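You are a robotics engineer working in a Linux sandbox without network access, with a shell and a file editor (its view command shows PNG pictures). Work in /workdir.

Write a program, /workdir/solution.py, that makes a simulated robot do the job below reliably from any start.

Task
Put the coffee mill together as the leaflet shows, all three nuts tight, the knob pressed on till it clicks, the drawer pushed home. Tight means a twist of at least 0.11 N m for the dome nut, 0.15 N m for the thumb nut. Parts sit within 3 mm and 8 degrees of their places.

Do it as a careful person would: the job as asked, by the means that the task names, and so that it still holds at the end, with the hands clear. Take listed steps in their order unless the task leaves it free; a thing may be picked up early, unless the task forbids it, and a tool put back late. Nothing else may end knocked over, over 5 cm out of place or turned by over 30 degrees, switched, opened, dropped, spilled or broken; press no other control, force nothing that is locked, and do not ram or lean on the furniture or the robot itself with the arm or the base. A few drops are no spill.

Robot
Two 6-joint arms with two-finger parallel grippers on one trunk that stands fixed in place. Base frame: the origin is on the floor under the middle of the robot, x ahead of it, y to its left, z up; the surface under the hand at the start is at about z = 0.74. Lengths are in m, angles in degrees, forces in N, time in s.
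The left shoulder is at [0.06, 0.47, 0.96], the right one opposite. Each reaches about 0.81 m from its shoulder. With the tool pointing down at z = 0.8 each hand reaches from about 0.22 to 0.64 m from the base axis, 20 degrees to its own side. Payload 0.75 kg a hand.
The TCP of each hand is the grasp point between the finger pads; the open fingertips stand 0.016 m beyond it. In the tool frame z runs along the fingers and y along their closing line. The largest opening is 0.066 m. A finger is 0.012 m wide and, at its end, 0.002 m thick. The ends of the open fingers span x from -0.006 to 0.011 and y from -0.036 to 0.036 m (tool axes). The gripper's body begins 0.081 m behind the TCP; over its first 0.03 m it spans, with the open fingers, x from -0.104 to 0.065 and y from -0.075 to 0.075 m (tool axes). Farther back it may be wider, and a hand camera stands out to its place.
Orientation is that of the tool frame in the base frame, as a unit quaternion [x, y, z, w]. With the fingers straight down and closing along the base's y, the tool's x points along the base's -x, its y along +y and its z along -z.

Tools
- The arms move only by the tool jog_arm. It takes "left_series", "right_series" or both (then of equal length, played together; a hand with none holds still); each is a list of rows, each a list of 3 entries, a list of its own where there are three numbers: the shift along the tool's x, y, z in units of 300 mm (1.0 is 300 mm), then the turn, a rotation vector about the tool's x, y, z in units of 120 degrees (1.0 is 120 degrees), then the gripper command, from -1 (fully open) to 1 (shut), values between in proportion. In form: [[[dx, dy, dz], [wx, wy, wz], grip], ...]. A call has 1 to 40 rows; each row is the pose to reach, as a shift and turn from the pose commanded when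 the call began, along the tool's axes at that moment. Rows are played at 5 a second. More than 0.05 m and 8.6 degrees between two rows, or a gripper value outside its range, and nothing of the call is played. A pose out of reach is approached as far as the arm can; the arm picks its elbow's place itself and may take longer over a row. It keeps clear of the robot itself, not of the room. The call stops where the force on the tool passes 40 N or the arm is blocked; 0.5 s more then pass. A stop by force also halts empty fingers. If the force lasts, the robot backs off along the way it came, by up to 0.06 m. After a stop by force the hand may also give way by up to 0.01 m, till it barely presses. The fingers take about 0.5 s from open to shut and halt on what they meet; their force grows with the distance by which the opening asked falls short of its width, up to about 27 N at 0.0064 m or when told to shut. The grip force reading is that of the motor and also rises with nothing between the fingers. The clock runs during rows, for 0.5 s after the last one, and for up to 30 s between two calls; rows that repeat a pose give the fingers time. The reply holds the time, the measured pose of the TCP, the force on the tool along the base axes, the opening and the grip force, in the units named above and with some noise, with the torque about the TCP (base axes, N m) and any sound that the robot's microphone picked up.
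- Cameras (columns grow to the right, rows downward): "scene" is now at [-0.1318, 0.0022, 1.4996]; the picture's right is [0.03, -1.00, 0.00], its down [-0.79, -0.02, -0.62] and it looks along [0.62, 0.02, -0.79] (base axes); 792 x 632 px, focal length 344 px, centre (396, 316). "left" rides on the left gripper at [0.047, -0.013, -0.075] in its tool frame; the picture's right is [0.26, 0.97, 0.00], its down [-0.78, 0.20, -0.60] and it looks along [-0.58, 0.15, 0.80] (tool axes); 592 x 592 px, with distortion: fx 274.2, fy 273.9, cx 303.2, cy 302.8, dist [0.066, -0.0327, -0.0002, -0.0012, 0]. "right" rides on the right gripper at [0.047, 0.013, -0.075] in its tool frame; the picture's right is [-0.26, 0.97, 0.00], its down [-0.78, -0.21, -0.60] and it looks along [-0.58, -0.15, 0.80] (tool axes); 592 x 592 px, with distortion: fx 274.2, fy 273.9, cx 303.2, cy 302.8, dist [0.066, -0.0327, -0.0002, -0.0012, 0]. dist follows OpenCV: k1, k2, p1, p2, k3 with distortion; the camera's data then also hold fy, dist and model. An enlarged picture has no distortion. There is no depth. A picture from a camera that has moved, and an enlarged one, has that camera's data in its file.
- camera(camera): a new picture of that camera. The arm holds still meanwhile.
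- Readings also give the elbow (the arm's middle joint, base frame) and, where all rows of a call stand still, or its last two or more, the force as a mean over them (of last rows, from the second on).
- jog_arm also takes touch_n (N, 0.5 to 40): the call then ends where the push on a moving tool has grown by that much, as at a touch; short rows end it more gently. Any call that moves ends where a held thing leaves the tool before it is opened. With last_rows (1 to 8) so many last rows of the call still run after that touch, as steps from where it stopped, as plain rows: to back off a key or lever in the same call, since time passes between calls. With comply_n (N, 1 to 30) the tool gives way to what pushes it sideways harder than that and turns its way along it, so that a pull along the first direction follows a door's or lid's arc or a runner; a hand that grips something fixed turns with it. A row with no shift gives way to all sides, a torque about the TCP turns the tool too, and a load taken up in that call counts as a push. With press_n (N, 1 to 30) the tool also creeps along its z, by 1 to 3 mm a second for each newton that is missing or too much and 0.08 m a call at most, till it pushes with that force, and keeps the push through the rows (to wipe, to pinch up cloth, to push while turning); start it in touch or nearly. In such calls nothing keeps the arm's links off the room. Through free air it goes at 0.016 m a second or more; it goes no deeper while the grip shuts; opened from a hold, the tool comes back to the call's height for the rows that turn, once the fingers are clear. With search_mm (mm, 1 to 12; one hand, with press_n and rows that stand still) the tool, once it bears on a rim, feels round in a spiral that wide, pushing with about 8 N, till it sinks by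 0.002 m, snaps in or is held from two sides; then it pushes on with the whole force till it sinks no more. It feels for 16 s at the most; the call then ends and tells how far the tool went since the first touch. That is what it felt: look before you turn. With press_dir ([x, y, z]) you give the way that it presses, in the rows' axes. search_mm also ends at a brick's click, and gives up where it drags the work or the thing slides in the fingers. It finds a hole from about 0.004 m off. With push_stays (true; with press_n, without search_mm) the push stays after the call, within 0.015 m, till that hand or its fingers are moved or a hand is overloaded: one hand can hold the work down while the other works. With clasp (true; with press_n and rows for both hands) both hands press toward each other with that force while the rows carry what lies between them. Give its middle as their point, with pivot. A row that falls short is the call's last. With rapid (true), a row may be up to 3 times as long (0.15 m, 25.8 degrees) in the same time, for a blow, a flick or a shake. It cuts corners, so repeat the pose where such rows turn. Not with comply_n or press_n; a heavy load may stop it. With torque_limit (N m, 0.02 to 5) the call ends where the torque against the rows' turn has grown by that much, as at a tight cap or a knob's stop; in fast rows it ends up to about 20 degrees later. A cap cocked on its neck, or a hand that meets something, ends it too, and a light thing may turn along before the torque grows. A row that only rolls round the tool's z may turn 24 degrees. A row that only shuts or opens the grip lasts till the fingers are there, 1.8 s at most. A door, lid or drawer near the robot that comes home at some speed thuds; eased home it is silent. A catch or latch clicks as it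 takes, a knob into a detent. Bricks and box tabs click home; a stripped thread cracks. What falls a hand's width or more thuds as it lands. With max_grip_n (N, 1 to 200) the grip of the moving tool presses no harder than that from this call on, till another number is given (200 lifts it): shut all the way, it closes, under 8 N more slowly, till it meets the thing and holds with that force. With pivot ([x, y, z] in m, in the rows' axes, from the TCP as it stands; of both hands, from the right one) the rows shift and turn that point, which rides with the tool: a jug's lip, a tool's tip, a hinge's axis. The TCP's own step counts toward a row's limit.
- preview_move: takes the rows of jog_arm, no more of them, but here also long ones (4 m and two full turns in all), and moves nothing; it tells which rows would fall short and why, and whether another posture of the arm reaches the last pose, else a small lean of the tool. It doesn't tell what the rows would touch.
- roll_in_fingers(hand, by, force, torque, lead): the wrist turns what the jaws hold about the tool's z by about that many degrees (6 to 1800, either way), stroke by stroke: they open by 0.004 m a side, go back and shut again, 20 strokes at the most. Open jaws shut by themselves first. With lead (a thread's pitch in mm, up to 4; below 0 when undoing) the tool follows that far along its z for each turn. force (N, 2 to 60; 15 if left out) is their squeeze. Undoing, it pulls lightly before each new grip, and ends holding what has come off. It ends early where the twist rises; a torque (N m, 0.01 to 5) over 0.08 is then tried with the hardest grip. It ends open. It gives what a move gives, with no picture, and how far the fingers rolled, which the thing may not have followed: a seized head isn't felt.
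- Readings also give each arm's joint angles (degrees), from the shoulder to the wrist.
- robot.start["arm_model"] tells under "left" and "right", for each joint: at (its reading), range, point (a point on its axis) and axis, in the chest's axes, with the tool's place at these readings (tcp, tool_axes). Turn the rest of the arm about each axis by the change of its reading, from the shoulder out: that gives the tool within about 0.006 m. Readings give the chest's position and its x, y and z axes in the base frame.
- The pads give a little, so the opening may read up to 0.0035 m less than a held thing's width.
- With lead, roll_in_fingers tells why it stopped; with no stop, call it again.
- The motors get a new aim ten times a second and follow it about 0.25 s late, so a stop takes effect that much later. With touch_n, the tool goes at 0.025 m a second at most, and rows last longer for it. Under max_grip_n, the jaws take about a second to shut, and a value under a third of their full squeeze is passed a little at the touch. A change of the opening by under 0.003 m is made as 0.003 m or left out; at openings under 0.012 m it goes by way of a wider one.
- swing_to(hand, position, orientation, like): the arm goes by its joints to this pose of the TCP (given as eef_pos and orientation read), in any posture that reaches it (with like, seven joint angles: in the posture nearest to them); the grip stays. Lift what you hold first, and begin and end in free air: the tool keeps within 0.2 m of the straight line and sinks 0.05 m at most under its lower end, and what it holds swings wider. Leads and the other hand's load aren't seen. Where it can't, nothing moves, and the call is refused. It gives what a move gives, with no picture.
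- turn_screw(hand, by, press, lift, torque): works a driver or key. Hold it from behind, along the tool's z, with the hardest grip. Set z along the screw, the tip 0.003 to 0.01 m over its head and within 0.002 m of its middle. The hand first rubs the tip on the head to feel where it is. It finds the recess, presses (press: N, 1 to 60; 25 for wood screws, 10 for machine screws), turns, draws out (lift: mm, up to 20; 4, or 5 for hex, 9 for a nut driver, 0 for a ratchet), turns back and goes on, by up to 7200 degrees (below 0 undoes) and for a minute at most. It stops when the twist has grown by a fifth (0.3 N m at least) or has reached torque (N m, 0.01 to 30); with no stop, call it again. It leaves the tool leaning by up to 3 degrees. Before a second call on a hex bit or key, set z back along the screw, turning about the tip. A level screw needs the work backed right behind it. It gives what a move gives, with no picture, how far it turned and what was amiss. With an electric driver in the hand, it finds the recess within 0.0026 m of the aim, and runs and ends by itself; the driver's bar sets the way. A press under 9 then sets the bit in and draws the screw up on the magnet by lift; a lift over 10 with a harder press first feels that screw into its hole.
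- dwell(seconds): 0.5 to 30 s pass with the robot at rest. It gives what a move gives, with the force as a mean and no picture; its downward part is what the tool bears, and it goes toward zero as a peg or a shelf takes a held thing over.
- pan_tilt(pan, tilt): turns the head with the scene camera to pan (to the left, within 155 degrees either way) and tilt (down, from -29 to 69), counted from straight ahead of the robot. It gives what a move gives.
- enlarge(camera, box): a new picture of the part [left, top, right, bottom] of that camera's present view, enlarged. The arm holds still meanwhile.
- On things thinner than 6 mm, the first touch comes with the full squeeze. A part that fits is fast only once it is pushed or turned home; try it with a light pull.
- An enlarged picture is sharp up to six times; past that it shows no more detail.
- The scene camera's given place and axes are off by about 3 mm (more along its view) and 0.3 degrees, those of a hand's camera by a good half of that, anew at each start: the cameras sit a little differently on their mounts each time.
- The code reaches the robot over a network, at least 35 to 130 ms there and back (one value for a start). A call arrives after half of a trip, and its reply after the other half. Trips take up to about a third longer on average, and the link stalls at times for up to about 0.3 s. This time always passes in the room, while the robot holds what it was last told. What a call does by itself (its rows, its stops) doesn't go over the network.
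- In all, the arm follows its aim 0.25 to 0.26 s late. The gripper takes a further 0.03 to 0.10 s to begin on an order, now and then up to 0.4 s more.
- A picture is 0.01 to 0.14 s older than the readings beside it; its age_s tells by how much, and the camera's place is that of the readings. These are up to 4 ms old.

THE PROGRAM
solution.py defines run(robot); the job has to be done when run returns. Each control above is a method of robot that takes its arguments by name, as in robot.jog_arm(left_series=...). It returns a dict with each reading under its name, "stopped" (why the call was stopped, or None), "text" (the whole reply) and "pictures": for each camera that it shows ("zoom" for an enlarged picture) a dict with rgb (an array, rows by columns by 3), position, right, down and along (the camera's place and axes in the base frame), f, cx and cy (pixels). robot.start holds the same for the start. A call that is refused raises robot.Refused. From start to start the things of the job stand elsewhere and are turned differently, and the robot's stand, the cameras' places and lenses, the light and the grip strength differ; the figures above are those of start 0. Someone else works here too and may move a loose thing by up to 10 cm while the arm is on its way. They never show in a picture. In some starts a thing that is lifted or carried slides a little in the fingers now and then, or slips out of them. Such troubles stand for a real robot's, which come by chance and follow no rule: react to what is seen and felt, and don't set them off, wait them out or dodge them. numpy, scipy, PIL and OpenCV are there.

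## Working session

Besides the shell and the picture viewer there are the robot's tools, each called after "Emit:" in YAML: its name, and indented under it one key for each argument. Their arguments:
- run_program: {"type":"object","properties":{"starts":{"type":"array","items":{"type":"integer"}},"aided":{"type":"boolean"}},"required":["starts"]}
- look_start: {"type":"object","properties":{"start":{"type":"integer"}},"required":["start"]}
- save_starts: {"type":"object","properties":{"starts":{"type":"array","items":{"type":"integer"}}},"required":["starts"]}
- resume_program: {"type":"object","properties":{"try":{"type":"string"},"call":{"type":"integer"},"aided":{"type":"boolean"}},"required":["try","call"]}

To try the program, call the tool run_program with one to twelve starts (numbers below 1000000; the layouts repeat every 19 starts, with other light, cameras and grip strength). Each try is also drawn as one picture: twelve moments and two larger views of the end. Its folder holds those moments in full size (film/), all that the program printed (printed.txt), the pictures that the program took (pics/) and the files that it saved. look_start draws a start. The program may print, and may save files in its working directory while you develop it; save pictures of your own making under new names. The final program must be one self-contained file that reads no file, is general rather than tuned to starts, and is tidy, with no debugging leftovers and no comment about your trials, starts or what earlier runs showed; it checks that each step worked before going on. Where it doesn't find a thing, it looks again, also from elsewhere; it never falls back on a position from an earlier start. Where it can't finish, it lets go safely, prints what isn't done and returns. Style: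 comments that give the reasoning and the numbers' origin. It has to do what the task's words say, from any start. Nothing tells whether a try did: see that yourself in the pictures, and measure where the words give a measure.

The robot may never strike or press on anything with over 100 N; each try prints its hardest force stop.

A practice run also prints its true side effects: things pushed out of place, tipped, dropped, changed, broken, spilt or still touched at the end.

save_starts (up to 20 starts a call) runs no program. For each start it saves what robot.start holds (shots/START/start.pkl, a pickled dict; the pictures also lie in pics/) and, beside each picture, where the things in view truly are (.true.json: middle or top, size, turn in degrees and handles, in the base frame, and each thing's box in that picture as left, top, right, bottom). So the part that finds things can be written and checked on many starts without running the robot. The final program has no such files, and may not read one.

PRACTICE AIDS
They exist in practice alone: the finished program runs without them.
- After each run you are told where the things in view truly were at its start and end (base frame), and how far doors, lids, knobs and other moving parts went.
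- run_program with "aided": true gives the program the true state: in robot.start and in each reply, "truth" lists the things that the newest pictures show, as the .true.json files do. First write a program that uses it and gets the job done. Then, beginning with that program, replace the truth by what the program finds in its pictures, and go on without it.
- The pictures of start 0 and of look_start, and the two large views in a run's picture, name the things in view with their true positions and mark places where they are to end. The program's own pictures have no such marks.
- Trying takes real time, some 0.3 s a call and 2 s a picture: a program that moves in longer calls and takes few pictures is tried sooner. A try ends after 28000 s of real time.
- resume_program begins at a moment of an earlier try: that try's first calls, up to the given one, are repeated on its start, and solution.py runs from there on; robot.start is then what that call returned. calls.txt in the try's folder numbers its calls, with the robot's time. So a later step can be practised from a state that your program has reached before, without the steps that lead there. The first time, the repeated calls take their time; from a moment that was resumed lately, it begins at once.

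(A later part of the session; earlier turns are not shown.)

```bash
cd /workdir; cat src/g_survey.py src/l_run.py
```

```text
# ---------------------------------------------------------------- finding things

class Survey:
    """Finds the table, and on it the things whose place is not known."""

    # Large things come first: what they cover is then no longer mistaken for a small thing.
    ROUNDS = ((LEAFLET,), (CASE,), (HOPPER, BLOCK), (DRAWER, KNOB, RING, CRANK),
              (COLLAR, DOME_NUT, SPRING, BUSH, THUMB_NUT, THUMB_NUT), (CONE,))

    def __init__(self, bench):
        self.bench, self.edges, self.refuted = bench, None, []
        bench.things = [Thing(kind) for kinds in self.ROUNDS for kind in kinds]

    def on_table(self, points, margin):
        """Which of the points are over the table, by at least margin."""
        return (points[..., :2] @ self.edges[:, :2].T + self.edges[:, 2] < -margin).all(-1)

    def scene(self):
        """The table as the scene camera sees it, pieced together from four times enlarged tiles."""
        robot = self.bench.robot
        whole = Picture(robot.camera(camera="scene")["pictures"]["scene"])
        pixels = whole.pixels(carry(inv(whole.pose), list(product((0.18, 0.8), (-0.6, 0.7), (TABLE, TABLE + 0.1)))))
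        low, high, tile = np.maximum(pixels.min(0), 0), np.minimum(pixels.max(0), whole.size), whole.size // 4
        count = np.ceil((high - low) / tile).astype(int)
        first = np.clip((low + high - count * tile) // 2, 0, whole.size - count * tile).astype(int)
        tiles = []
        for row, column in np.ndindex(*count[::-1]):
            (left, top), (right, bottom) = first + tile * (column, row), first + tile * (column + 1, row + 1)
            part = robot.enlarge(camera="scene", box=[int(n) for n in (left, top, right, bottom)])["pictures"]["zoom"]
            # Each tile is exposed by itself, so its brighter half is matched to the whole picture.
            small = cv2.resize(part["rgb"], tuple(tile), interpolation=cv2.INTER_AREA) + 1.0
            gains = (whole.rgb[top:bottom, left:right] + 1.0) / small
            gain = np.median(gains[small.sum(2) >= np.median(small.sum(2))], 0)
            tiles.append({**part, "rgb": np.clip(part["rgb"] * gain, 0, 255).astype(np.uint8)})
        rows = [np.hstack([part["rgb"] for part in tiles[n:n + count[0]]]) for n in range(0, len(tiles), count[0])]
        return Picture({**tiles[0], "rgb": np.vstack(rows)})

    def find_table(self, picture):
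        """The table's outline is the hull of the largest stretch of wood."""
        cell = 4 * MM
        wood = (picture.from_above(picture.colours()["wood"], TABLE, cell) > 0.5).astype(np.uint8)
        count, labels, stats, _ = cv2.connectedComponentsWithStats(cv2.morphologyEx(
            cv2.morphologyEx(wood, cv2.MORPH_CLOSE, np.ones((3, 3))), cv2.MORPH_OPEN, np.ones((7, 7))))
        if count < 2:
            raise Trouble("the table is not to be seen")
        self.edges = ConvexHull(np.argwhere(labels == 1 + stats[1:, cv2.CC_STAT_AREA].argmax()) * cell + FIELD[0]).equations

    def spots(self, picture, mask, kind, height):
        """The few places where a kind's mark may be: peaks of its colour at that height."""
        cell = max(kind.patch / 6, 1.5 * MM)
        share = cv2.GaussianBlur(picture.from_above(mask, TABLE + height, cell), (0, 0), 0.7 * kind.patch / cell)
        peaks = (share > 0.06) & (share >= cv2.dilate(share, np.ones((9, 9))))
        places = (np.argwhere(peaks) * cell + FIELD[0])[np.argsort(-share[peaks])]
        places = [np.r_[place, TABLE + height] for place in places[self.on_table(places, 0.012)][:40]]
        return [place for n, place in enumerate(places) if all(norm(place - p) > kind.patch for p in places[:n])][:12 if kind is CONE else 6]

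    @staticmethod
    def rough(picture, kind, rest, spot):
        """The best pose with the mark near spot, by trying all turns and shifts in a small picture."""
        shape = kind.shape
        part = picture.around(spot, shape.radius + norm(kind.mark - shape.middle), 70)
        back, rest = inv(part.pose), shift(*-carry(rest, kind.mark)) @ rest
        rates = np.array([part.pixels(carry(back, spot + step)) - part.pixels(carry(back, spot)) for step in np.eye(3)[:2] * MM])
        reach = (0.9 * kind.patch + 3 * MM) / MM
        steps = np.array(list(product(np.linspace(-reach, reach, 15), repeat=2)))
        period = kind.period if lean_of(rest) < DEG or lean_of(rest) > 179 * DEG else 2 * np.pi
        found = []
        # The leaflet faces the robot.
        for yaw in np.arange(-150, -29, 5) * DEG if kind is LEAFLET else np.arange(0, max(period, DEG), 10 * DEG):
            at = standing(*spot, yaw) @ rest
            sight = Sight(part, shape, lambda x, at=at: back @ at)
            sight.sample(NONE, 90)
            scores = sight.likeness(NONE, 4, steps @ rates)
            found.append((scores.max(), shift(*steps[scores.argmax()] * MM) @ at))
        return max(found, key=lambda guess: guess[0])

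    def fine(self, picture, kind, guess):
        """Fit a guess. Tells how well the edges then agree, and the pose."""
        middle = carry(guess, kind.shape.middle)
        part = picture.around(middle, kind.shape.radius, 150)
        back = inv(part.pose)
        doubt = Doubt(Thing(kind, guess), np.array([1, 1, 0]) * (1 + 0.04 * kind.shape.radius / MM), (0, 0, 4), middle)
        screens = [(shape, lambda x, at=back @ at: at, MM) for shape, at in self.bench.obstacles() + picture.fingers]
        sight, whole = (Sight(part, kind.shape, lambda x: back @ doubt.local(x), s) for s in (screens, []))
        x = refine([sight], search([sight], np.zeros(3), np.diag(doubt.spread), 900), doubt.spread, (3, 2, 1.5))[0]
        sight.sample(x, 10 ** 4)
        whole.sample(x, 10 ** 4)
        # What is mostly hidden counts for less, and so does what leaves clear edges unexplained.
        shown = min(len(sight.points) / max(0.6 * len(whole.points), 1), 1)
        drawn = np.zeros(part.rgb.shape[:2], np.uint8)
        drawn[tuple(np.rint(part.pixels(carry(sight.place(x), sight.points))).astype(int).T[::-1])] = 1
        edges = part.edge_maps(0).max(0) ** 4 * cv2.dilate(part.covered([(kind.shape, doubt.local(x))]), np.ones((13, 13)))
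        explained = (edges * cv2.dilate(drawn, np.ones((5, 5)))).sum() / (edges.sum() + 1e-6)
        return sight.likeness(x, 0)[0] * shown * (0.5 + 0.5 * explained), doubt.local(x)

    def find(self, picture, rounds=ROUNDS + ROUNDS[3:]):
        """Seek in a picture all things whose place is not known."""
        colours = picture.colours()
        for kinds in rounds:
            missing = [thing for thing in self.bench.things if thing.local is None and thing.kind in kinds]
            if not missing:
                continue
            free = cv2.dilate(picture.covered(self.bench.obstacles() + picture.fingers), np.ones((9, 9))) == 0
            found = []
            for kind in {thing.kind for thing in missing}:
                guesses = [self.rough(picture, kind, rest, spot) for rest in kind.rests
                           for spot in self.spots(picture, colours[kind.colour] & free, kind, carry(rest, kind.mark)[2])]
                for _, guess in sorted(guesses, key=lambda guess: -guess[0])[:9]:
                    score, place = self.fine(picture, kind, guess)
                    # Parts mostly stand upright, and a place that a close look has refuted is less likely.
                    score -= 0.04 * (lean_of(place) > 30 * DEG and kind is not KNOB) + 0.1 * sum(
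                        sort is kind and norm(offset(at, place)[:3]) < 0.015 for sort, at in self.refuted)
                    found.append((score, kind, place))
            for score, kind, place in sorted(found, key=lambda f: -f[0]):
                thing = next((thing for thing in missing if thing.kind is kind and thing.local is None), None)
                self.rated(score, kind, place, thing)  # dev
                middle = carry(place, [kind.shape.middle])
                taken = any(shape.distance(carry(inv(at), middle), 1) < 5 * MM for shape, at in self.bench.obstacles())
                # True fits score 0.4 to 0.8, the leaflet with its print 0.33 or more; false ones stay under 0.3.
                if thing and not taken and score > (0.2 if kind is LEAFLET else 0.32):
                    thing.local = place

    @property
    def missing(self):
        return [thing for thing in self.bench.things if thing.local is None]

    def overview(self):
        """Forget where the loose things were, and find them anew with the scene camera."""
        bench, case = self.bench, self.bench.the(CASE)
        for arm in bench.arms:
            bench.park(arm)
        bench.tell(bench.robot.pan_tilt(pan=0, tilt=48))
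        picture = self.scene()
        if self.edges is None:
            self.find_table(picture)
        loose = {thing: thing.local for thing in bench.placed if thing.parent is None and thing.kind.grips}
        riders = [thing for thing in bench.things if thing is not case and thing.rides_on(case)]
        bench.things = [thing for thing in bench.things if thing not in riders]
        for thing in loose:
            thing.local = None
        self.find(picture, self.ROUNDS[:2])
        bench.things += riders
        if case in loose:
            # The mill may hide much of the case, and it looks the same from both ends.
            flips = [loose[case]] if case.local is None else [case.local, case.local @ spin(z=np.pi)]
            case.local = min(flips, key=lambda flip: abs(offset(flip, loose[case])[5]))
        if case.local is None:
            raise Trouble("the case is not to be seen")
        bench.see_opening(picture)
        self.find(picture)
        for thing in loose.keys() & set(self.missing):
            # What is merely hidden now still is where it was.
            if bench.hidden(picture, thing.kind.shape, loose[thing]):
                thing.local = loose[thing]
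        for thing in bench.placed:
            if thing.parent is None and (thing not in loose or thing.local is not loose[thing]) and thing.kind.grips:
                thing.local = bench.scene_error @ thing.local

    def look_behind(self, points):
        """Seek what is still missing with the hand cameras, round each of the points."""
        bench = self.bench
        for point in points:
            for arm in sorted(bench.arms, key=lambda arm: norm(arm.links.shoulder - point)):
                tool = bench.viewpoint(arm, point, 0.2, tilt=5 * DEG) if any(t.kind.grips for t in self.missing) else None
                if tool is not None:
                    bench.travel(arm, tool)
                    self.find(bench.snap(arm))

    def blind_spots(self):
        """Where the scene camera cannot look: behind the taller things, and at the foot of the platform."""
        eye = np.array(self.bench.robot.start["pictures"]["scene"]["position"])
        tops = [carry(thing.pose, thing.kind.shape.middle * [1, 1, 0]) + UP * height for thing in self.bench.placed
                for kind, height in ((CASE, 0.11), (HOPPER, 0.05), (DRAWER, 0.05)) if thing.kind is kind and thing.parent is None]
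        return [eye + (top - eye) * (eye[2] - TABLE) / (eye[2] - top[2]) for top in tops] + [
            np.array([0.24, y, TABLE]) for y in (0.35, 0.1, -0.1, -0.35)]


# ---------------------------------------------------------------- the job

class Job:
    TRIES = 6  # for each step

    def __init__(self, robot):
        self.bench = Bench(robot)
        self.survey = Survey(self.bench)
        self.hands = Hands(self.bench, self.survey)
        self.spot, self.mill = WorkSpot(self.hands), Mill(self.hands)
        self.nuts = Nuts(self.mill)

    def steps(self):
        """The leaflet's steps in their order. Each checks its own result, and can be begun again."""
        def parts(*kinds):
            return [(f"the {kind.name} put in", partial(self.mill.add, kind)) for kind in kinds]

        return [("the parts found", self.look_round), ("the case set within reach", self.spot.place_case),
                *parts(CONE, RING, HOPPER),
                ("the first thumb nut tight", partial(self.nuts.thumb_nut, 0)),
                ("the second thumb nut tight", partial(self.nuts.thumb_nut, 1)),
                *parts(BUSH, SPRING, COLLAR, CRANK),
                ("the dome nut tight", self.nuts.dome_nut), ("the knob pressed on", self.mill.press_knob),
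                ("the drawer pushed home", self.mill.push_drawer)]

    def look_round(self):
        for arm in self.bench.arms:
            arm.hold()
        self.survey.overview()
        self.bench.calibrate()
        self.survey.look_behind(self.survey.blind_spots())

    def clear_hands(self):
        """Set down what a hand still holds, note what it has lost, and take the hands out of the work."""
        # The hand that leans most may be under the other one.
        for arm in sorted(self.bench.arms, key=lambda arm: lean_of(arm.pose)):
            arm.hold()
            thing = next((thing for thing in self.bench.things if thing.parent is arm), None)
            if thing is None:
                if not self.bench.parked(arm):
                    self.hands.let_go(arm)
            elif thing.kind is CASE:
                self.hands.release(thing)
            elif arm.gap > 3 * MM:
                self.bench.retreat(arm, HOVER)
                self.hands.set_aside(thing)
            else:
                # What slipped out over its seat may have dropped into it.
                seats = [seat for seat in self.mill.seats.get(thing.kind, []) if norm(offset(seat.pose(), thing.pose)[:2]) < 0.01]
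                if seats:
                    seats[0].assume(thing, seats[0].rest)
                else:
                    thing.parent = thing.local = None
                self.hands.let_go(arm)

    def recover(self):
        self.clear_hands()
        self.survey.overview()
        self.survey.look_behind(self.survey.blind_spots())

    def attempt(self, step):
        """Tells whether a step came off."""
        for count in range(self.TRIES):
            try:
                if count:
                    self.recover()
                step()
                return True
            except (Trouble, self.bench.robot.Refused) as trouble:
                print(f"Trouble: {trouble}.")
        return False

    def finish(self):
        self.clear_hands()
        for arm in self.bench.arms:
            self.bench.park(arm)

    def run(self, first=0):
        steps = self.steps()[first:]
        while steps and self.attempt(steps[0][1]):
            self.mill.checkpoint(f's{len(self.steps()) - len(steps) + 1:02d}')  # dev
            steps.pop(0)
        self.attempt(self.finish)
        print("Not done: " + ", ".join(name for name, _ in steps) + "." if steps else "The mill is put together.")


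def run(robot):
    Job(robot).run()
```

```bash
cd /workdir; cat src/h_hands.py src/i_spot.py
```

```text
# ---------------------------------------------------------------- picking and putting

HOVER = 0.045  # a descent this long lets the arm settle on its line, and the camera sees past the part
# Where a thing is to go: to any of the goals, by a descent from height. The hand also has to be free
# with the thing moved as in "also", and of the pieces in "shun". grips and arms narrow the choice.
Target = namedtuple("Target", "goals height also grips arms shun", defaults=(HOVER, (), None, None, ()))
Plan = namedtuple("Plan", "arm grip goal cost")


class Hands:
    """Chooses how to hold a thing, picks it up and puts it down."""

    def __init__(self, bench, survey):
        self.bench, self.survey = bench, survey

    @staticmethod
    def effort(arm, tools, height):
        """Strain at the tool poses and above them, and a charge for tilting the hand."""
        strain = np.maximum(arm.strain(tools), arm.strain(shift(z=height) @ tools))
        lowest = (tools[..., 2, :3] @ HAND.corners.T).min(-1) + tools[..., 2, 3]
        return np.where(lowest > TABLE, strain + ((np.pi - lean_of(tools)) / (40 * DEG)) ** 2, np.inf)

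    def room(self, arm, tool, width, height, obstacles, least=1.5 * MM):
        """The wider of two openings with which the hand can come down on a tool pose, else None."""
        for spare in (16 * MM, 8 * MM)[width == CASE.grips[0].width:]:
            gap = min(width + spare, arm.OPEN)
            rooms = (self.bench.clearance(arm, arm.links.inverse(shift(z=z) @ tool), gap, obstacles, 0.01)
                     for z in np.r_[0, 0.008, np.arange(0.02, height, 0.02), height])
            if all(table > least - MM and rest > least for table, rest in rooms):
                return gap
        return None

    def plan(self, thing, start, target, limit=np.inf, alone=False):
        """The easiest way to take a thing from start to a target in one grip, or None. With start None
        the thing is held already. With alone, the other things do not count."""
        kind, goals, arms = thing.kind, np.array(target.goals), target.arms or self.bench.arms
        options = target.grips or kind.grips_at(start)
        tools, moves = np.array([grip.tool for grip in options]), [np.eye(4), *target.also]
        costs = np.array([np.mean([self.effort(arm, goals[:, None] @ move @ tools, target.height) for move in moves], 0)
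                          + (0 if start is None else self.effort(arm, start @ tools, HOVER)) for arm in arms])
        others, known = [] if alone else self.bench.obstacles(thing, *self.bench.arms), {}

        def free(arm, place, grip, height, shun=()):
            tool = place @ grip.tool
            key = (arm, *tool.round(4).flat)
            if key not in known:
                itself = [] if start is None else [(kind.shape, place)]
                known[key] = self.room(arm, tool, grip.width, height, [*others, *itself, *shun]) is not None
            return known[key]

        for index in np.argsort(costs, axis=None)[:np.count_nonzero(costs < limit)]:
            a, n, g = np.unravel_index(index, costs.shape)
            arm, grip = arms[a], options[g]
            if (start is None or free(arm, start, grip, HOVER)) and all(
                    free(arm, goals[n] @ move, grip, target.height, target.shun) for move in moves):
                return Plan(arm, grip, goals[n], costs[a, n, g])
        return None

    # -------- taking and letting go

    def close_look(self, arm, thing, shifts):
        """Measure a loose thing in this arm's own frame."""
        if thing.kind is CASE:
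            doubt, picture = Doubt(thing, shifts * 0.8, (0.6, 0.6, 1.5)), self.bench.snap(arm)
        else:
            margin = np.array(list(product((-1, 1), (-1, 1), (0,)))) * 2 * shifts * MM
            picture = self.bench.snap(arm, (thing.corners[:, None] + margin).reshape(-1, 3))
            turning = thing.kind.period or not upright(thing.pose)
            doubt = Doubt(thing, (shifts, shifts, 1.5), (0.5, 0.5, shifts if turning else 0), thing.corners.mean(0))
        before = thing.local
        if self.bench.measure([picture], [doubt])[thing] < 0.5:
            thing.local = before
            self.survey.refuted.append((thing.kind, before))
            raise Trouble(f"the {thing.kind.name} is not where it was seen")

    def pick(self, thing, plan):
        """Close the jaws on a thing. It is looked at again on the way down, as it may have been moved."""
        arm, grip = plan.arm, plan.grip
        arm.opening = arm.OPEN
        for _ in range(3):
            aimed = thing.pose @ grip.tool
            self.bench.travel(arm, shift(z=HOVER) @ aimed)
            self.close_look(arm, thing, 5)
            change = offset(aimed, thing.pose @ grip.tool)
            if norm(change[:2]) < 8 * MM and norm(change[3:]) < 10 * DEG:
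                break
        arm.reach(thing.pose @ grip.tool)
        opening = self.room(arm, thing.pose @ grip.tool, grip.width, HOVER, self.bench.obstacles(), least=-2 * MM)
        if opening is None:
            raise Trouble(f"there is no room for the fingers round the {thing.kind.name}")
        arm.opening = opening
        arm.creep(shift(z=18 * MM) @ thing.pose @ grip.tool, fine=0, pace=4 * MM)
        self.close_look(arm, thing, 2)
        tool = thing.pose @ grip.tool
        if arm.creep(tool, fine=np.inf, pace=3 * MM) > 3 * MM:
            raise Trouble(f"the fingers met something above the {thing.kind.name}")
        print('pick', thing.kind.name, arm.side, 'miss', ((inv(tool) @ arm.pose)[:3, 3] / MM).round(1), (rotvec(inv(tool) @ arm.pose) / DEG).round(1))  # dev
        arm.set_opening(0.0)
        print('gap', arm.gap, grip.width)  # dev
        # The pads give, so the opening reads up to 3.5 mm less than the width.
        if not -5 * MM < arm.gap - grip.width < 2.5 * MM:
            raise Trouble(f"the jaws missed the {thing.kind.name}")
        thing.attach(arm)
        if thing.kind is not CASE:
            # The jaws have drawn the part into their middle.
            thing.local = shift(y=-carry(thing.local @ grip.tool, PAD)[1]) @ thing.local

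    def lift(self, thing, plan):
        self.pick(thing, plan)
        self.bench.retreat(plan.arm, HOVER)
        self.see_held(thing)

    @staticmethod
    def held_doubt(thing, scale=1.0):
        """A held thing can slide along the pads and swing about the closing line."""
        return Doubt(thing, np.array([2, 0.5, 2]) * scale, np.array([1.5, 4, 4 if thing.kind.period else 1]) * scale, PAD)

    def see_held(self, thing):
        """Measure how a thing sits in the fingers."""
        arm, before = thing.parent, thing.local
        picture, tries = self.bench.snap(arm, thing.corners), []
        for scale in (1, 3):
            thing.local = before
            tries.append((self.bench.measure([picture], [self.held_doubt(thing, scale)])[thing], thing.local))
            if tries[-1][0] > 0.7:
                break
        support, thing.local = max(tries, key=lambda fit: fit[0])
        if support < 0.4 or arm.gap < 3 * MM:
            thing.local = before
            raise Trouble(f"the {thing.kind.name} has slipped in the fingers")

    def let_go(self, arm, *but):
        """Open as wide as there is room for, because the arm swings by 4 mm as it starts upward."""
        others = self.bench.obstacles(*but)
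        arm.set_opening(arm.gap + next((spare for spare in (24 * MM, 16 * MM) if self.bench.clearance(
            arm, arm.posture, arm.gap + spare, others, 0.01)[1] > 3 * MM), 10 * MM))
        self.bench.retreat(arm, HOVER)
        arm.opening = arm.OPEN

    def release(self, thing, parent=None):
        arm = thing.parent
        arm.hold()
        thing.attach(parent)
        self.let_go(arm, thing)

    # -------- moving things about the table

    def free_spots(self, thing, rest, keep_out=()):
        """For each free place on the table, the poses that a thing can have there in that rest.
        Places near to it, to the mill and to the robot come first."""
        shape = thing.kind.shape
        rest = shift(*-carry(rest, shape.middle)[:2], TABLE) @ rest
        turned = np.array(twins(np.eye(4), 0)) @ rest
        outlines = np.array([carry(spot, shape.skin[::3])[:, :2] for spot in turned])
        others = self.bench.obstacles(thing) + list(keep_out)
        taken = KDTree(np.vstack([carry(at, other.skin)[:, :2] for other, at in others]))
        ends = thing.pose[:2, 3], self.bench.the(CASE).pose[:2, 3]
        places = product(np.arange(0.26, 0.6, 0.03), np.arange(-0.45, 0.46, 0.03))
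        for x, y in sorted(places, key=lambda p: norm(p - ends[0]) + norm(p - ends[1]) + 2 * abs(p[0] - 0.33)):
            free = self.survey.on_table(outlines + (x, y), 0.025).all(1)
            free &= np.isinf(taken.query(outlines + (x, y), distance_upper_bound=0.03)[0]).all(1)
            spots = list(shift(x, y) @ turned[free])
            if spots and gap_between([(shape, spots[0])], others, 0.02) >= 0.02:
                yield spots

    @staticmethod
    def rest_of(thing):
        return min(thing.kind.rests, key=lambda rest: abs(lean_of(rest) - lean_of(thing.pose)))

    def set_down(self, thing, goal):
        """Lower a held thing till the table bears it, and let go."""
        arm = thing.parent
        self.bench.travel(arm, shift(z=HOVER) @ goal @ inv(thing.local))
        self.see_held(thing)
        left = arm.creep(shift(z=-3 * MM) @ goal @ inv(thing.local), thing.local[:3, 3], fine=10 * MM, pace=2.5 * MM)
        print('down', left / MM)  # dev
        self.release(thing)
        thing.local = goal

    def set_aside(self, thing, keep_out=(), shun=()):
        """Take a loose or held thing to a free spot, off the pieces in keep_out, where the hand has
        room even with the pieces in shun."""
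        arm = thing.parent
        for limit in (6, np.inf):
            if arm is None:
                for spots in self.free_spots(thing, self.rest_of(thing), keep_out):
                    plan = self.plan(thing, thing.pose, Target(spots, shun=shun), limit)
                    if plan is not None:
                        self.lift(thing, plan)
                        return self.set_down(thing, plan.goal)
            else:
                for rest in thing.kind.rests:
                    for spots in self.free_spots(thing, rest):
                        # If it has slid, the fingertips may touch the table a little before it does.
                        spots = shift(z=4 * MM) @ np.array(spots)
                        plan = self.plan(thing, None, Target(spots, grips=[Grip(inv(thing.local), arm.gap)], arms=[arm]), limit)
                        if plan is not None:
                            return self.set_down(thing, plan.goal)
        raise Trouble(f"there is no free spot for the {thing.kind.name}")

    def fetch(self, thing, target):
        """Lift a thing with a grip that suits the target. While there is none, it is first set down
        where another grip or the other hand can take it."""
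        if thing.local is None:
            raise Trouble(f"the {thing.kind.name} is not to be seen")
        for _ in range(4):
            plan = self.plan(thing, thing.pose, target)
            # Setting down and picking up again is reckoned as an effort of 2.
            step = self.relay(thing, target, plan.cost - 2 if plan else np.inf) if plan is None or plan.cost > 4.5 else None
            if step is None and plan is None:
                break
            if step is None:
                print('plan', thing.kind.name, plan.arm.side, round(plan.cost, 2), 'tilt', round(180 - lean_of(thing.pose @ plan.grip.tool) / DEG), round(180 - lean_of(plan.grip.tool) / DEG))  # dev
                self.lift(thing, plan)
                return plan
            print('relay', thing.kind.name, step.arm.side, step.goal[:3, 3] / MM, round(lean_of(step.goal) / DEG), round(step.cost, 1))  # dev
            self.lift(thing, step)
            self.set_down(thing, step.goal)
        raise Trouble(f"no hand can take the {thing.kind.name} to its place")

    def estimator(self, thing, target):
        """A function that tells for many poses at once the least effort between each and the target.
        Whether the hand has room is checked at the target only."""
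        plans = [self.plan(thing, None, target._replace(grips=[grip], arms=[arm]), 10)
                 for arm, grip in product(self.bench.arms, target.grips)]
        return lambda poses: np.min([np.full(len(poses), np.inf)] + [
            plan.cost + self.effort(plan.arm, poses @ plan.grip.tool, HOVER) for plan in plans if plan], 0)

    def relay(self, thing, target, limit):
        """A plan to the spot by way of which the target is reached with the least effort, if that is under
        limit. Where there is no such spot, the thing is taken to where it is easy to handle."""
        kind, choices = thing.kind, []
        if lean_of(thing.pose) > 150 * DEG:
            # A thing on its head is tipped onto its side, about the line that suits a hand best.
            thing.local = min(twins(thing.pose, kind.period), key=lambda p: min(
                self.effort(arm, p @ spin(y=40 * DEG), HOVER) for arm in self.bench.arms))
        there = self.estimator(thing, Target([thing.pose], grips=kind.grips_at(thing.pose)))
        for rest in kind.rests[:2 - upright(thing.pose)]:
            spots = np.array(sum(self.free_spots(thing, rest), []))
            onward = self.estimator(thing, target._replace(grips=target.grips or kind.grips_at(rest)))(spots)
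            handy = np.linalg.norm(np.abs(spots[:, :2, 3]) - (0.35, 0.25), axis=1)
            choices += zip(there(spots), onward, handy, spots)
        best = None
        for first, second, _, spot in sorted(choices, key=lambda choice: choice[0] + choice[1])[:600:3]:
            if first + second >= limit:
                break
            plan = self.plan(thing, thing.pose, Target([spot]), limit - second)
            onward = plan and self.plan(thing, spot, target, limit - plan.cost)
            if onward:
                best, limit = plan, plan.cost + onward.cost - 0.5
        if limit == np.inf:
            spots = [choice[3] for choice in sorted(choices, key=lambda choice: choice[0] + 30 * choice[2])[:100]]
            return self.plan(thing, thing.pose, Target(spots))
        return best


# ---------------------------------------------------------------- the work spot

LEAD_IN = 0.035  # how far above the first touch a part is measured and lined up
# A thumb nut's fingers pass the hopper only within this turn of closing across the ear, camera outward.
THUMB_AZIMUTHS, THUMB_STROKE, DOME_STROKE = np.array([-6, 0, 6]) * DEG, 33 * DEG, 44 * DEG
DRAWER_HOME = shift(0, -0.062, 0.008)  # in the case's frame
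DRAWER_DEPTH, DRAWER_LEFT, DRAWER_RUN_UP = 0.0865, 0.04, 0.022  # its box; what the push does of that; the way before the mouth
DRAWER_GRIPS = grips((0, 24, 27), 56.6, (90,), (28, 34, 40))  # leaning back so as to clear the hopper; the camera faces the case
# The open fingertips on the drawer's front, each side of its knob, with the hand leaning away from the case.
DRAWER_PUSHES = grips((0, -7.4, 18), 20, (90,), (36, 42, 48), TIPS - (5 * MM, 0, 0))
KNOB_PRESSES = grips((0, 0, 34), 0, tilts=(0, 15), pad=TIPS)


def nut_tools(x, z, turns):
    """Upright tool poses at a place in the case's frame, with the camera outward and turned from there."""
    return np.array([standing(x, 0, z, turn + np.pi * (x > 0)) @ spin(y=np.pi) for turn in turns])


def level(goal, p):
    """The pose p slid over the table to the place and yaw of goal."""
    return nudged(p, np.r_[goal[:2, 3] - p[:2, 3], 0, 0, 0, wrap(yaw_of(goal) - yaw_of(p))])


class WorkSpot:
    """The arms reach down only onto a small part of the table, so the case is brought there first."""

    def __init__(self, hands):
        self.hands, self.bench, self.survey = hands, hands.bench, hands.survey
        self.case = self.bench.the(CASE)

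    def costs(self, spots):
        """How hard the job is with the case at each of the spots. The nuts need the hand upright;
        the other parts should be in reach of both hands."""
        def least(arms, *stages):
            efforts = [np.mean([self.hands.effort(arm, spots[:, None] @ tools, LEAD_IN) for tools in stages], 0) for arm in arms]
            return np.min(efforts, (0, 2))

        def strokes(x, z, turns, stroke):
            return least(arms, *(nut_tools(x, z, turns + way * stroke) for way in (-1, 0, 1)))

        arms = self.bench.arms
        costs = sum(strokes(x, 0.111, THUMB_AZIMUTHS, THUMB_STROKE) for x in (-0.07, 0.07))
        costs += strokes(0, 0.185, np.arange(0, 360, 30) * DEG, DOME_STROKE)
        holds = DRAWER_HOME @ np.array([grip.tool for grip in DRAWER_GRIPS])
        # The opening had best face the hand that reaches the drawer: the finished mill hinders a handover.
        drawer = self.bench.the(DRAWER).local
        tools = (np.eye(4) if drawer is None else drawer) @ np.array([grip.tool for grip in DRAWER.grips])
        costs += np.min([least([arm], shift(y=-DRAWER_DEPTH - DRAWER_RUN_UP) @ holds, shift(y=-DRAWER_LEFT) @ holds)
                         + min(self.hands.effort(arm, tools, HOVER).min() / 3, 4) for arm in arms], 0)
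        pushes = DRAWER_HOME @ np.array([grip.tool for grip in DRAWER_PUSHES])
        costs += least(arms, shift(y=-DRAWER_LEFT - 0.02) @ pushes, pushes) / 2
        small = shift(z=0.176) @ np.array([grip.tool for grip in SPRING.grips])
        return costs + sum(np.minimum(least([arm], small), 3) for arm in arms)

    def runway_free(self, spot):
        """Whether the drawer can be lined up before the case without moving what is not the mill's."""
        drawer = spot @ DRAWER_HOME @ shift(y=-DRAWER_DEPTH - DRAWER_RUN_UP)
        fixed = [thing.piece for thing in self.bench.placed if not thing.kind.grips]
        return gap_between([(DRAWER.shape, drawer)], fixed, 0.015) >= 0.015

    def sweep(self, goal):
        """Poses of the case as it is slid, with some more for the 15 degrees that it lags in a turn."""
        lag = spin(z=np.clip(-offset(self.case.pose, goal)[5], -15 * DEG, 15 * DEG))
        return [(CASE.shape, p @ turn) for p in between(self.case.pose, goal, 6) for turn in (np.eye(4), lag)]

    def in_the_way(self, goal):
        sweep = self.sweep(goal)
        return [thing for thing in self.bench.placed if thing is not self.case and (
            gap_between([thing.piece], sweep[-2:-1], 0.03) < 0.03 or gap_between([thing.piece], sweep, 0.015) < 0.015)]

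    @staticmethod
    def grown(spot, thing):
        """The tall parts that will be on the case at a spot by the time that a thing is needed."""
        count = 0 if thing.kind is CONE else 3 if thing.kind in (KNOB, DRAWER) else 2
        return [(kind.shape, spot @ shift(z=z)) for kind, z in ((CONE, 0.06), (HOPPER, 0.08), (CRANK, 0.152))[:count]]

    def make_room(self):
        """Move the parts away that no hand could get at once the mill has grown beside them."""
        for thing in self.bench.placed:
            if thing.kind.grips and thing is not self.case and norm(offset(thing.pose, self.case.pose)[:2]) < 0.28:
                grown = self.grown(self.case.pose, thing)
                target = Target([thing.pose], grips=thing.kind.grips_at(thing.pose), shun=grown + [self.case.piece])
                if self.hands.plan(thing, None, target, 4, alone=True) is None and self.hands.plan(thing, None, target._replace(shun=()), 4, alone=True):
                    self.hands.set_aside(thing, shun=grown)

    def slide_plan(self, goal):
        """A grip with which one arm can slide the case all the way to goal, or None."""
        here = self.case.pose
        plan = self.hands.plan(self.case, here, Target([goal]), alone=True)
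        if plan is not None:
            overshoot = spin(z=np.clip(offset(here, goal)[5], -20 * DEG, 20 * DEG))
            tools = np.array([here, *between(here, goal, 8), goal @ overshoot]) @ plan.grip.tool
            postures = plan.arm.links.inverse(tools)
            if np.isfinite(plan.arm.strain(tools)).all() and np.abs(np.diff(postures, axis=0)).max() < 90 * DEG:
                return plan
        return None

    def choose(self, slack):
        """How to slide the case next, and what is in the way; None if it stands within slack of the best."""
        def on_table(spot, margin):
            return self.survey.on_table(carry(spot, CASE.shape.corners), margin).all()

        here = self.case.pose
        spots = [standing(x, y, TABLE, (end + yaw) * DEG) for x in np.arange(0.3, 0.43, 0.02) for y in np.arange(-0.15, 0.151, 0.03)
                 for end in (0, 180) for yaw in range(-45, 46, 15)]
        spots = np.array([spot for spot in spots if on_table(spot, 0.003) and self.runway_free(spot)])
        costs = self.costs(spots)
        if self.costs(here[None])[0] < costs.min() + slack and self.runway_free(here):
            return None
        costs += [3 * norm(step[:3]) + 0.4 * norm(step[3:]) for step in (offset(here, spot) for spot in spots)]
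        # Where no arm can do it in one go, the case goes part of the way first.
        for share in ([1] * 6, [1, 1, 1, 0, 0, 0.5], [1, 1, 1, 0, 0, 0], [0.5] * 6):
            choices = []
            for index in np.argsort(costs)[:40]:
                if costs[index] > min([costs.min() + 2.5] + [cost for cost, *_ in choices]):
                    break
                goal = nudged(here, offset(here, spots[index]) * share)
                plan = self.slide_plan(goal)
                if plan is not None and on_table(goal, -0.015):
                    blockers = self.in_the_way(goal)
                    if all(thing.kind.grips for thing in blockers):
                        choices.append((costs[index] + 0.7 * len(blockers), plan, blockers))
            if choices:
                return min(choices, key=lambda choice: choice[0])[1:]
        raise Trouble("no arm can move the case within reach")

    def place_case(self):
        """Slide the case to the work spot. It is too heavy to be lifted."""
        case = self.case
        for count in range(6):
            self.bench.face_case()
            choice = self.choose(1.5 + 0.7 * count)
            if choice is None:
                return self.make_room()
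            plan, blockers = choice
            print('slide', plan.arm.side, plan.goal[:3, 3] / MM, yaw_of(plan.goal) / DEG, [t.kind.name for t in blockers])  # dev
            for thing in blockers:
                self.hands.set_aside(thing, self.sweep(plan.goal), self.grown(plan.goal, thing))
            self.hands.pick(case, plan)
            for _ in range(3):
                # The case turns less than the hand, so it is measured and the rest is made up.
                plan.arm.line(level(plan.goal, case.pose) @ inv(case.local), 0.06)
                if self.bench.measure([self.bench.snap(plan.arm)], [Doubt(case, 2, (1, 1, 8), PAD)])[case] < 0.5:
                    raise Trouble("the case slipped from the jaws")
                if abs(offset(case.pose, plan.goal)[5]) < 4 * DEG:
                    break
            self.hands.release(case)
            case.local = standing(*case.local[:2, 3], TABLE, yaw_of(case.local))
            self.hands.close_look(plan.arm, case, 5)
        raise Trouble("the case does not get within reach")
```

```bash
cd /workdir; cat src/j_mill.py
```

```text
# ---------------------------------------------------------------- fitting the parts

SHAFT_TIP, BRIDGE = 0.112, 0.029  # above the cone burr's foot; the hopper's bridge above its foot


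class Seat:
    """Where a part sits on its parent, and the way there in mm above that place: where it first meets
    something (entry), from where on the fit is close (snug), from where it may be let go (slack), and
    where it then comes to rest. It fits after each turn by period, or any way round."""

    def __init__(self, parent, place, entry, snug, slack, rest=0, period=0):
        self.parent, self.local, self.period = parent, shift(*np.array(place) * MM), period * DEG
        self.entry, self.snug, self.slack, self.rest = np.array([entry, snug, slack, rest]) * MM

    def pose(self, height=0.0):
        return self.parent.pose @ self.local @ shift(z=height)

    def nearest(self, goal, p):
        """The twin of goal that is least turned from p."""
        yaw = yaw_of(inv(goal) @ p)
        return goal @ spin(z=yaw - wrap(yaw, self.period) if self.period else yaw)

    def height(self, thing):
        """How far a part is above the seat; infinite if it is beside it or askew."""
        local = inv(self.pose()) @ thing.pose
        print('height', thing.kind.name, local[:3, 3] / MM, round(lean_of(local) / DEG, 1), round(wrap(yaw_of(local), self.period or 1e-6) / DEG))  # dev
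        return local[2, 3] if norm(local[:2, 3]) < 3 * MM and lean_of(local) < 8 * DEG else np.inf

    def assume(self, thing, height):
        """Take a part to be that far above the seat."""
        thing.parent, thing.local = self.parent, inv(self.parent.pose) @ self.nearest(self.pose(height), thing.pose)


class Mill:
    """Puts parts into their seats."""

    def __init__(self, hands):
        self.hands, self.bench = hands, hands.bench
        self.case, self.cone, self.crank = case, cone, crank = [self.bench.the(kind) for kind in (CASE, CONE, CRANK)]
        self.seats = {CONE: [Seat(case, (0, 0, 60), 12, 12, 6)],
                      RING: [Seat(case, (0, 0, 72), 100, 8, 4, period=90)],
                      HOPPER: [Seat(case, (0, 0, 80), 63, 13, 6, period=180)],
                      THUMB_NUT: [Seat(case, (x, 0, 84), 9, 9, 8, 6) for x in (-70, 70)],
                      BUSH: [Seat(case, (0, 0, 109), 63, 9, 5)],
                      SPRING: [Seat(cone, (0, 0, 67), 45, 36, 10, 2)],
                      COLLAR: [Seat(cone, (0, 0, 83), 29, 20, 8)],
                      CRANK: [Seat(cone, (0, 0, 92), 20, 11, 6, period=90)],
                      DOME_NUT: [Seat(cone, (0, 0, 102), 10, 10, 9, 7)],
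                      KNOB: [Seat(crank, (72, 0, 10), 15, 15, 12)]}

    # -------- measuring

    def doubts(self, *more):
        doubts = [Doubt(self.case, 2.5, (0.5, 0.5, 0.8), carry(self.case.pose, [0, 0, 0.09]))]
        cranked = self.crank.parent is self.cone
        if self.cone.parent is self.case:
            # The shaft has play in its bearing; it leans less once the bush holds it.
            lean = 0.5 if self.bench.the(BUSH).parent is self.case else 1.5
            doubts.append(Doubt(self.cone, (0.1, 0.1, 0.3), (lean, lean, 4 * cranked)))
        if cranked:
            doubts.append(Doubt(self.crank, 0.3, (0.7, 0.7, 0)))
        return list({doubt.thing: doubt for doubt in doubts + list(more)}.values())

    def see(self, arm, points, *doubts):
        """Measure the mill in a whole picture and one enlarged round the points. It counts only if the
        case is in it. Tells what share of each thing's edges was found."""
        before = {thing: thing.local for thing in self.bench.things}
        found = self.bench.measure([self.bench.snap(arm), self.bench.snap(arm, points)], self.doubts(*doubts))
        if found[self.case] < 0.45:
            for thing, local in before.items():
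                thing.local = local
            raise Trouble("the case is not where it was seen")
        return found

    def line_up(self, thing, target):
        """Measure a held part and the mill in the same pictures, so that the arm's errors drop out."""
        near = carry(target, list(product((-0.015, 0.015), repeat=3)))
        for _ in range(2):
            before = thing.local
            if self.see(thing.parent, np.vstack([thing.corners, near]), self.hands.held_doubt(thing))[thing] > 0.5:
                return
            thing.local = before
            self.hands.see_held(thing)

    def views(self, point, arm=None):
        """Yields an arm whose camera is on a point: the given one as it stands, then each from above."""
        if arm is not None:
            yield arm
        for arm in sorted(self.bench.arms, key=lambda arm: norm(arm.links.shoulder - point)):
            tool = self.bench.viewpoint(arm, point, 0.07, tilt=10 * DEG)
            if tool is not None:
                self.bench.travel(arm, tool)
                yield arm

    def sits(self, thing, seat, arm=None):
        """Whether a part has come to rest in its seat. One that sticks on the way counts as loose again."""
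        height = np.clip((inv(seat.pose()) @ thing.pose)[2, 3], 0, seat.slack)
        for arm in self.views(carry(seat.pose(), thing.kind.shape.middle * UP), arm):
            seat.assume(thing, (height + min(height, seat.rest)) / 2)
            doubt = Doubt(thing, (0.5, 0.5, 2), (1.5, 1.5, 3 if seat.period else 0))
            support = self.see(arm, thing.corners, doubt)[thing]
            self.compare(thing)  # dev
            if support > 0.5:
                if seat.height(thing) < seat.rest + 3 * MM:
                    return True
                thing.attach(None)
                return False
        thing.parent = thing.local = None
        raise Trouble(f"the {thing.kind.name} is not to be seen in its place")

    # -------- fitting

    def lower(self, thing, seat, goal, **options):
        return thing.parent.creep(seat.nearest(goal, thing.pose) @ inv(thing.local), thing.local[:3, 3], **options)

    def thread(self, thing, seat):
        """Line a held part up and lower it into its seat."""
        self.line_up(thing, seat.pose(seat.entry))
        gate = seat.pose(seat.entry)
        if seat.entry > seat.snug:
            # First the bore goes over the shaft's tip, wherever that leans.
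            gate = pose(gate, carry(self.cone.pose, [0, 0, SHAFT_TIP - BRIDGE * (thing.kind is HOPPER)]))
        if thing.kind in (RING, HOPPER):
            # These have room round the shaft, and are lined up again above the close fit.
            self.lower(thing, seat, gate, fine=8 * MM, pace=4 * MM)
            if self.lower(thing, seat, seat.pose(seat.snug + 0.028), fine=0, pace=6 * MM) > 5 * MM:
                return
            self.line_up(thing, seat.pose(seat.snug))
            gate = seat.pose(seat.snug)
        self.lower(thing, seat, shift(z=MM) @ gate, exact=0.7 * MM)
        print('gate', offset(thing.pose, gate)[:3] / MM)  # dev
        # Once it is guided, the part decides where the hand goes.
        left = self.lower(thing, seat, seat.pose(seat.rest - MM), fine=np.inf, pace=np.clip(seat.entry / 10, 2 * MM, 4 * MM), gain=0.15)
        print('left', round(left / MM, 1), thing.parent.force)  # dev

    def offer(self, thing, seat):
        """Fetch a part and bring it into its seat, as far as it goes without force. Tells the arm."""
        def height():
            self.line_up(thing, seat.pose())
            return seat.height(thing)

        above = seat.entry + LEAD_IN
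        plan = self.hands.fetch(thing, Target(twins(seat.pose(), seat.period), above))
        arm = plan.arm
        self.bench.travel(arm, shift(z=above) @ plan.goal @ inv(thing.local))
        for attempt in range(5):
            self.thread(thing, seat)
            left = height()
            if left > seat.slack and attempt % 2:
                arm.press(-UP, 8, search_mm=3)
                left = height()
            if left < seat.slack:
                return arm
            arm.hold()
            arm.rise(above + 0.01 - (inv(seat.pose()) @ thing.pose)[2, 3])
            if thing is self.crank and left < seat.snug + 2 * MM:
                # It rode on the square. Its hole has 15 degrees of play, so three turns cover all.
                self.cone.local = self.cone.local @ spin(z=30 * DEG)
        raise Trouble(f"the {thing.kind.name} does not go into its place")

    def put_in(self, thing, seat):
        if thing.parent is seat.parent and self.sits(thing, seat):
            return
        for _ in range(3):
            if thing is self.crank and thing.local is not None:
                self.see_square()
            arm = self.offer(thing, seat)
            self.hands.release(thing, seat.parent)
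            if self.sits(thing, seat, arm):
                return
        raise Trouble(f"the {thing.kind.name} sticks above its place")

    def add(self, kind):
        self.put_in(self.bench.the(kind), self.seats[kind][0])

    def see_square(self):
        """Find out how the square on the shaft is turned."""
        for arm in self.views(carry(self.cone.pose, [0, 0, 0.098])):
            self.see(arm, carry(self.cone.pose, SQUARE.corners * [4, 4, 1]))
            picture = self.bench.snap(arm, carry(self.cone.pose, SQUARE.corners))
            turn = self.bench.best_turn(picture, SQUARE, self.cone.pose, 90 * DEG, [self.cone])
            self.cone.local = self.cone.local @ spin(z=turn)
            self.compare(self.cone)  # dev
            return

    def see_crank(self, arm):
        """Find out how far the shaft has turned with the crank on it."""
        turn = self.bench.best_turn(self.bench.snap(arm), CRANK.shape, self.crank.pose, 2 * np.pi, [self.crank])
        self.cone.local = self.cone.local @ spin(z=turn)

    # -------- the knob

    def press_knob(self):
        """Put the knob on the crank's pin and press it till it clicks."""
        def press(arm):
            # Push fits take up to 30 N.
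            for force in (15, 22, 30):
                arm.press(-UP, force)
                print('pressed', force, (inv(seat.pose()) @ arm.pose)[:3, 3] / MM, 'click' in arm.heard)  # dev
                if "click" in arm.heard:
                    return True
            return False

        knob, seat = self.bench.the(KNOB), self.seats[KNOB][0]
        clicked = False
        for arm in self.bench.arms:
            arm.heard = ""
        if knob.parent is not self.crank:
            arm = self.offer(knob, seat)
            clicked = "click" in arm.heard or press(arm)
            self.hands.release(knob, self.crank)
        else:
            arm = next(self.views(carry(self.crank.pose, CRANK.shape.middle)))
            self.see_crank(arm)
        if not clicked:
            # It slid in the jaws, so the shut fingertips press on its top.
            plan = self.hands.plan(knob, None, Target([knob.pose], grips=KNOB_PRESSES))
            if plan is None:
                raise Trouble("no hand can press on the knob")
            arm, tool = plan.arm, plan.grip.tool
            self.bench.travel(arm, shift(z=HOVER) @ knob.pose @ tool)
            if self.see(arm, knob.corners, Doubt(knob, (0.5, 0.5, 3), (2, 2, 0)))[knob] > 0.5:
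                arm.set_opening(0.0)
                arm.creep(knob.pose @ tool, fine=10 * MM, pace=3 * MM)
                press(arm)
                self.bench.retreat(arm, HOVER)
                arm.set_opening(arm.OPEN)
        if not self.sits(knob, seat, arm):
            knob.attach(self.crank)
            raise Trouble("the knob is not pressed on")

    # -------- the drawer

    def drawer_at(self, distance, height=0.0):
        """The drawer's pose that far out from home."""
        return self.case.pose @ DRAWER_HOME @ shift(y=-distance, z=height)

    def drawer_out(self):
        local = inv(self.drawer_at(0)) @ self.bench.the(DRAWER).pose
        print('drawer', local[:3, 3] / MM, rotvec(local) / DEG)  # dev
        return -local[1, 3]

    def insert_drawer(self):
        """Hold the drawer by its sides and put it into the opening, till the fingers are near the case."""
        def move(distance, height, way, **options):
            far_end = carry(drawer.local, [0, DRAWER_DEPTH, 0])
            arm.creep(self.drawer_at(distance, height) @ inv(drawer.local), far_end, self.case.pose[:3, :3] @ way, **options)

        drawer = self.bench.the(DRAWER)
        start = DRAWER_DEPTH + DRAWER_RUN_UP
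        run_up = shift(y=DRAWER_LEFT - start, z=DRAWER_RUN_UP)
        arm = self.hands.fetch(drawer, Target([self.drawer_at(DRAWER_LEFT)], also=[run_up], grips=DRAWER_GRIPS)).arm
        # The arm is only exact on its way down, so the drawer comes in on a slant. It passes the mouth
        # 2 mm high, which is half of the room above it.
        slant, ahead = unit([0, 1, -1]), np.array([0, 1, 0])
        for _ in range(5):
            self.bench.travel(arm, self.drawer_at(start, DRAWER_RUN_UP + 2 * MM) @ inv(drawer.local))
            self.line_up(drawer, self.drawer_at(0))
            move(DRAWER_DEPTH + 10 * MM, 12 * MM, slant, fine=np.inf, pace=3 * MM)
            self.line_up(drawer, self.drawer_at(0))
            move(DRAWER_DEPTH + MM, 3 * MM, slant, exact=0.5 * MM)
            self.drawer_out()  # dev
            move(DRAWER_DEPTH - 3 * MM, -MM, slant)
            move(DRAWER_DEPTH - 12 * MM, 0, ahead, pace=3 * MM, gain=0.3)
            self.line_up(drawer, self.drawer_at(0))
            if self.drawer_out() < DRAWER_DEPTH - 7 * MM:
                move(DRAWER_LEFT, 0, ahead, fine=np.inf, pace=4 * MM, gain=0.3)
                self.line_up(drawer, self.drawer_at(0))
                if self.drawer_out() < DRAWER_LEFT + 6 * MM:
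                    return self.hands.release(drawer, self.case)
            arm.line(self.drawer_at(start, 3 * MM) @ inv(drawer.local), 0.05)
        raise Trouble("the drawer does not go into the opening")

    def push_drawer(self):
        """Put the drawer in and push it home."""
        def look():
            if self.see(arm, drawer.corners, Doubt(drawer, (0.5, 3, 0.7), (1.5, 0.3, 0.7)))[drawer] < 0.45:
                drawer.parent = drawer.local = None
                raise Trouble("the drawer is not in the opening")
            self.compare(drawer)  # dev
            return self.drawer_out()

        drawer = self.bench.the(DRAWER)
        if drawer.parent is not self.case:
            self.bench.face_case()
            self.insert_drawer()
        # The hand is aimed past home, as its joints give. The case then slides before anything is forced.
        for beyond in (2 * MM, 4 * MM, 6 * MM):
            before = shift(y=-self.drawer_out() - 0.012)
            plan = self.hands.plan(drawer, None, Target([self.drawer_at(0)], 0.01, [before], DRAWER_PUSHES))
            if plan is None:
                raise Trouble("no hand can push the drawer")
            arm, tool, ahead = plan.arm, plan.grip.tool, self.case.pose[:3, 1]
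            arm.opening = plan.grip.width + 16 * MM
            self.bench.travel(arm, shift(z=HOVER) @ self.drawer_at(0) @ before @ tool)
            arm.creep(self.drawer_at(look() + 0.012) @ tool, fine=0, pace=4 * MM)
            arm.creep(self.drawer_at(-beyond) @ tool, way=ahead, fine=np.inf, pace=4 * MM)
            drawer.local = DRAWER_HOME
            arm.line(shift(*-0.015 * ahead + 0.01 * UP) @ arm.pose, 0.05)
            self.bench.retreat(arm, HOVER)
            if look() < 1.5 * MM:
                return
        raise Trouble("the drawer does not go home")
```

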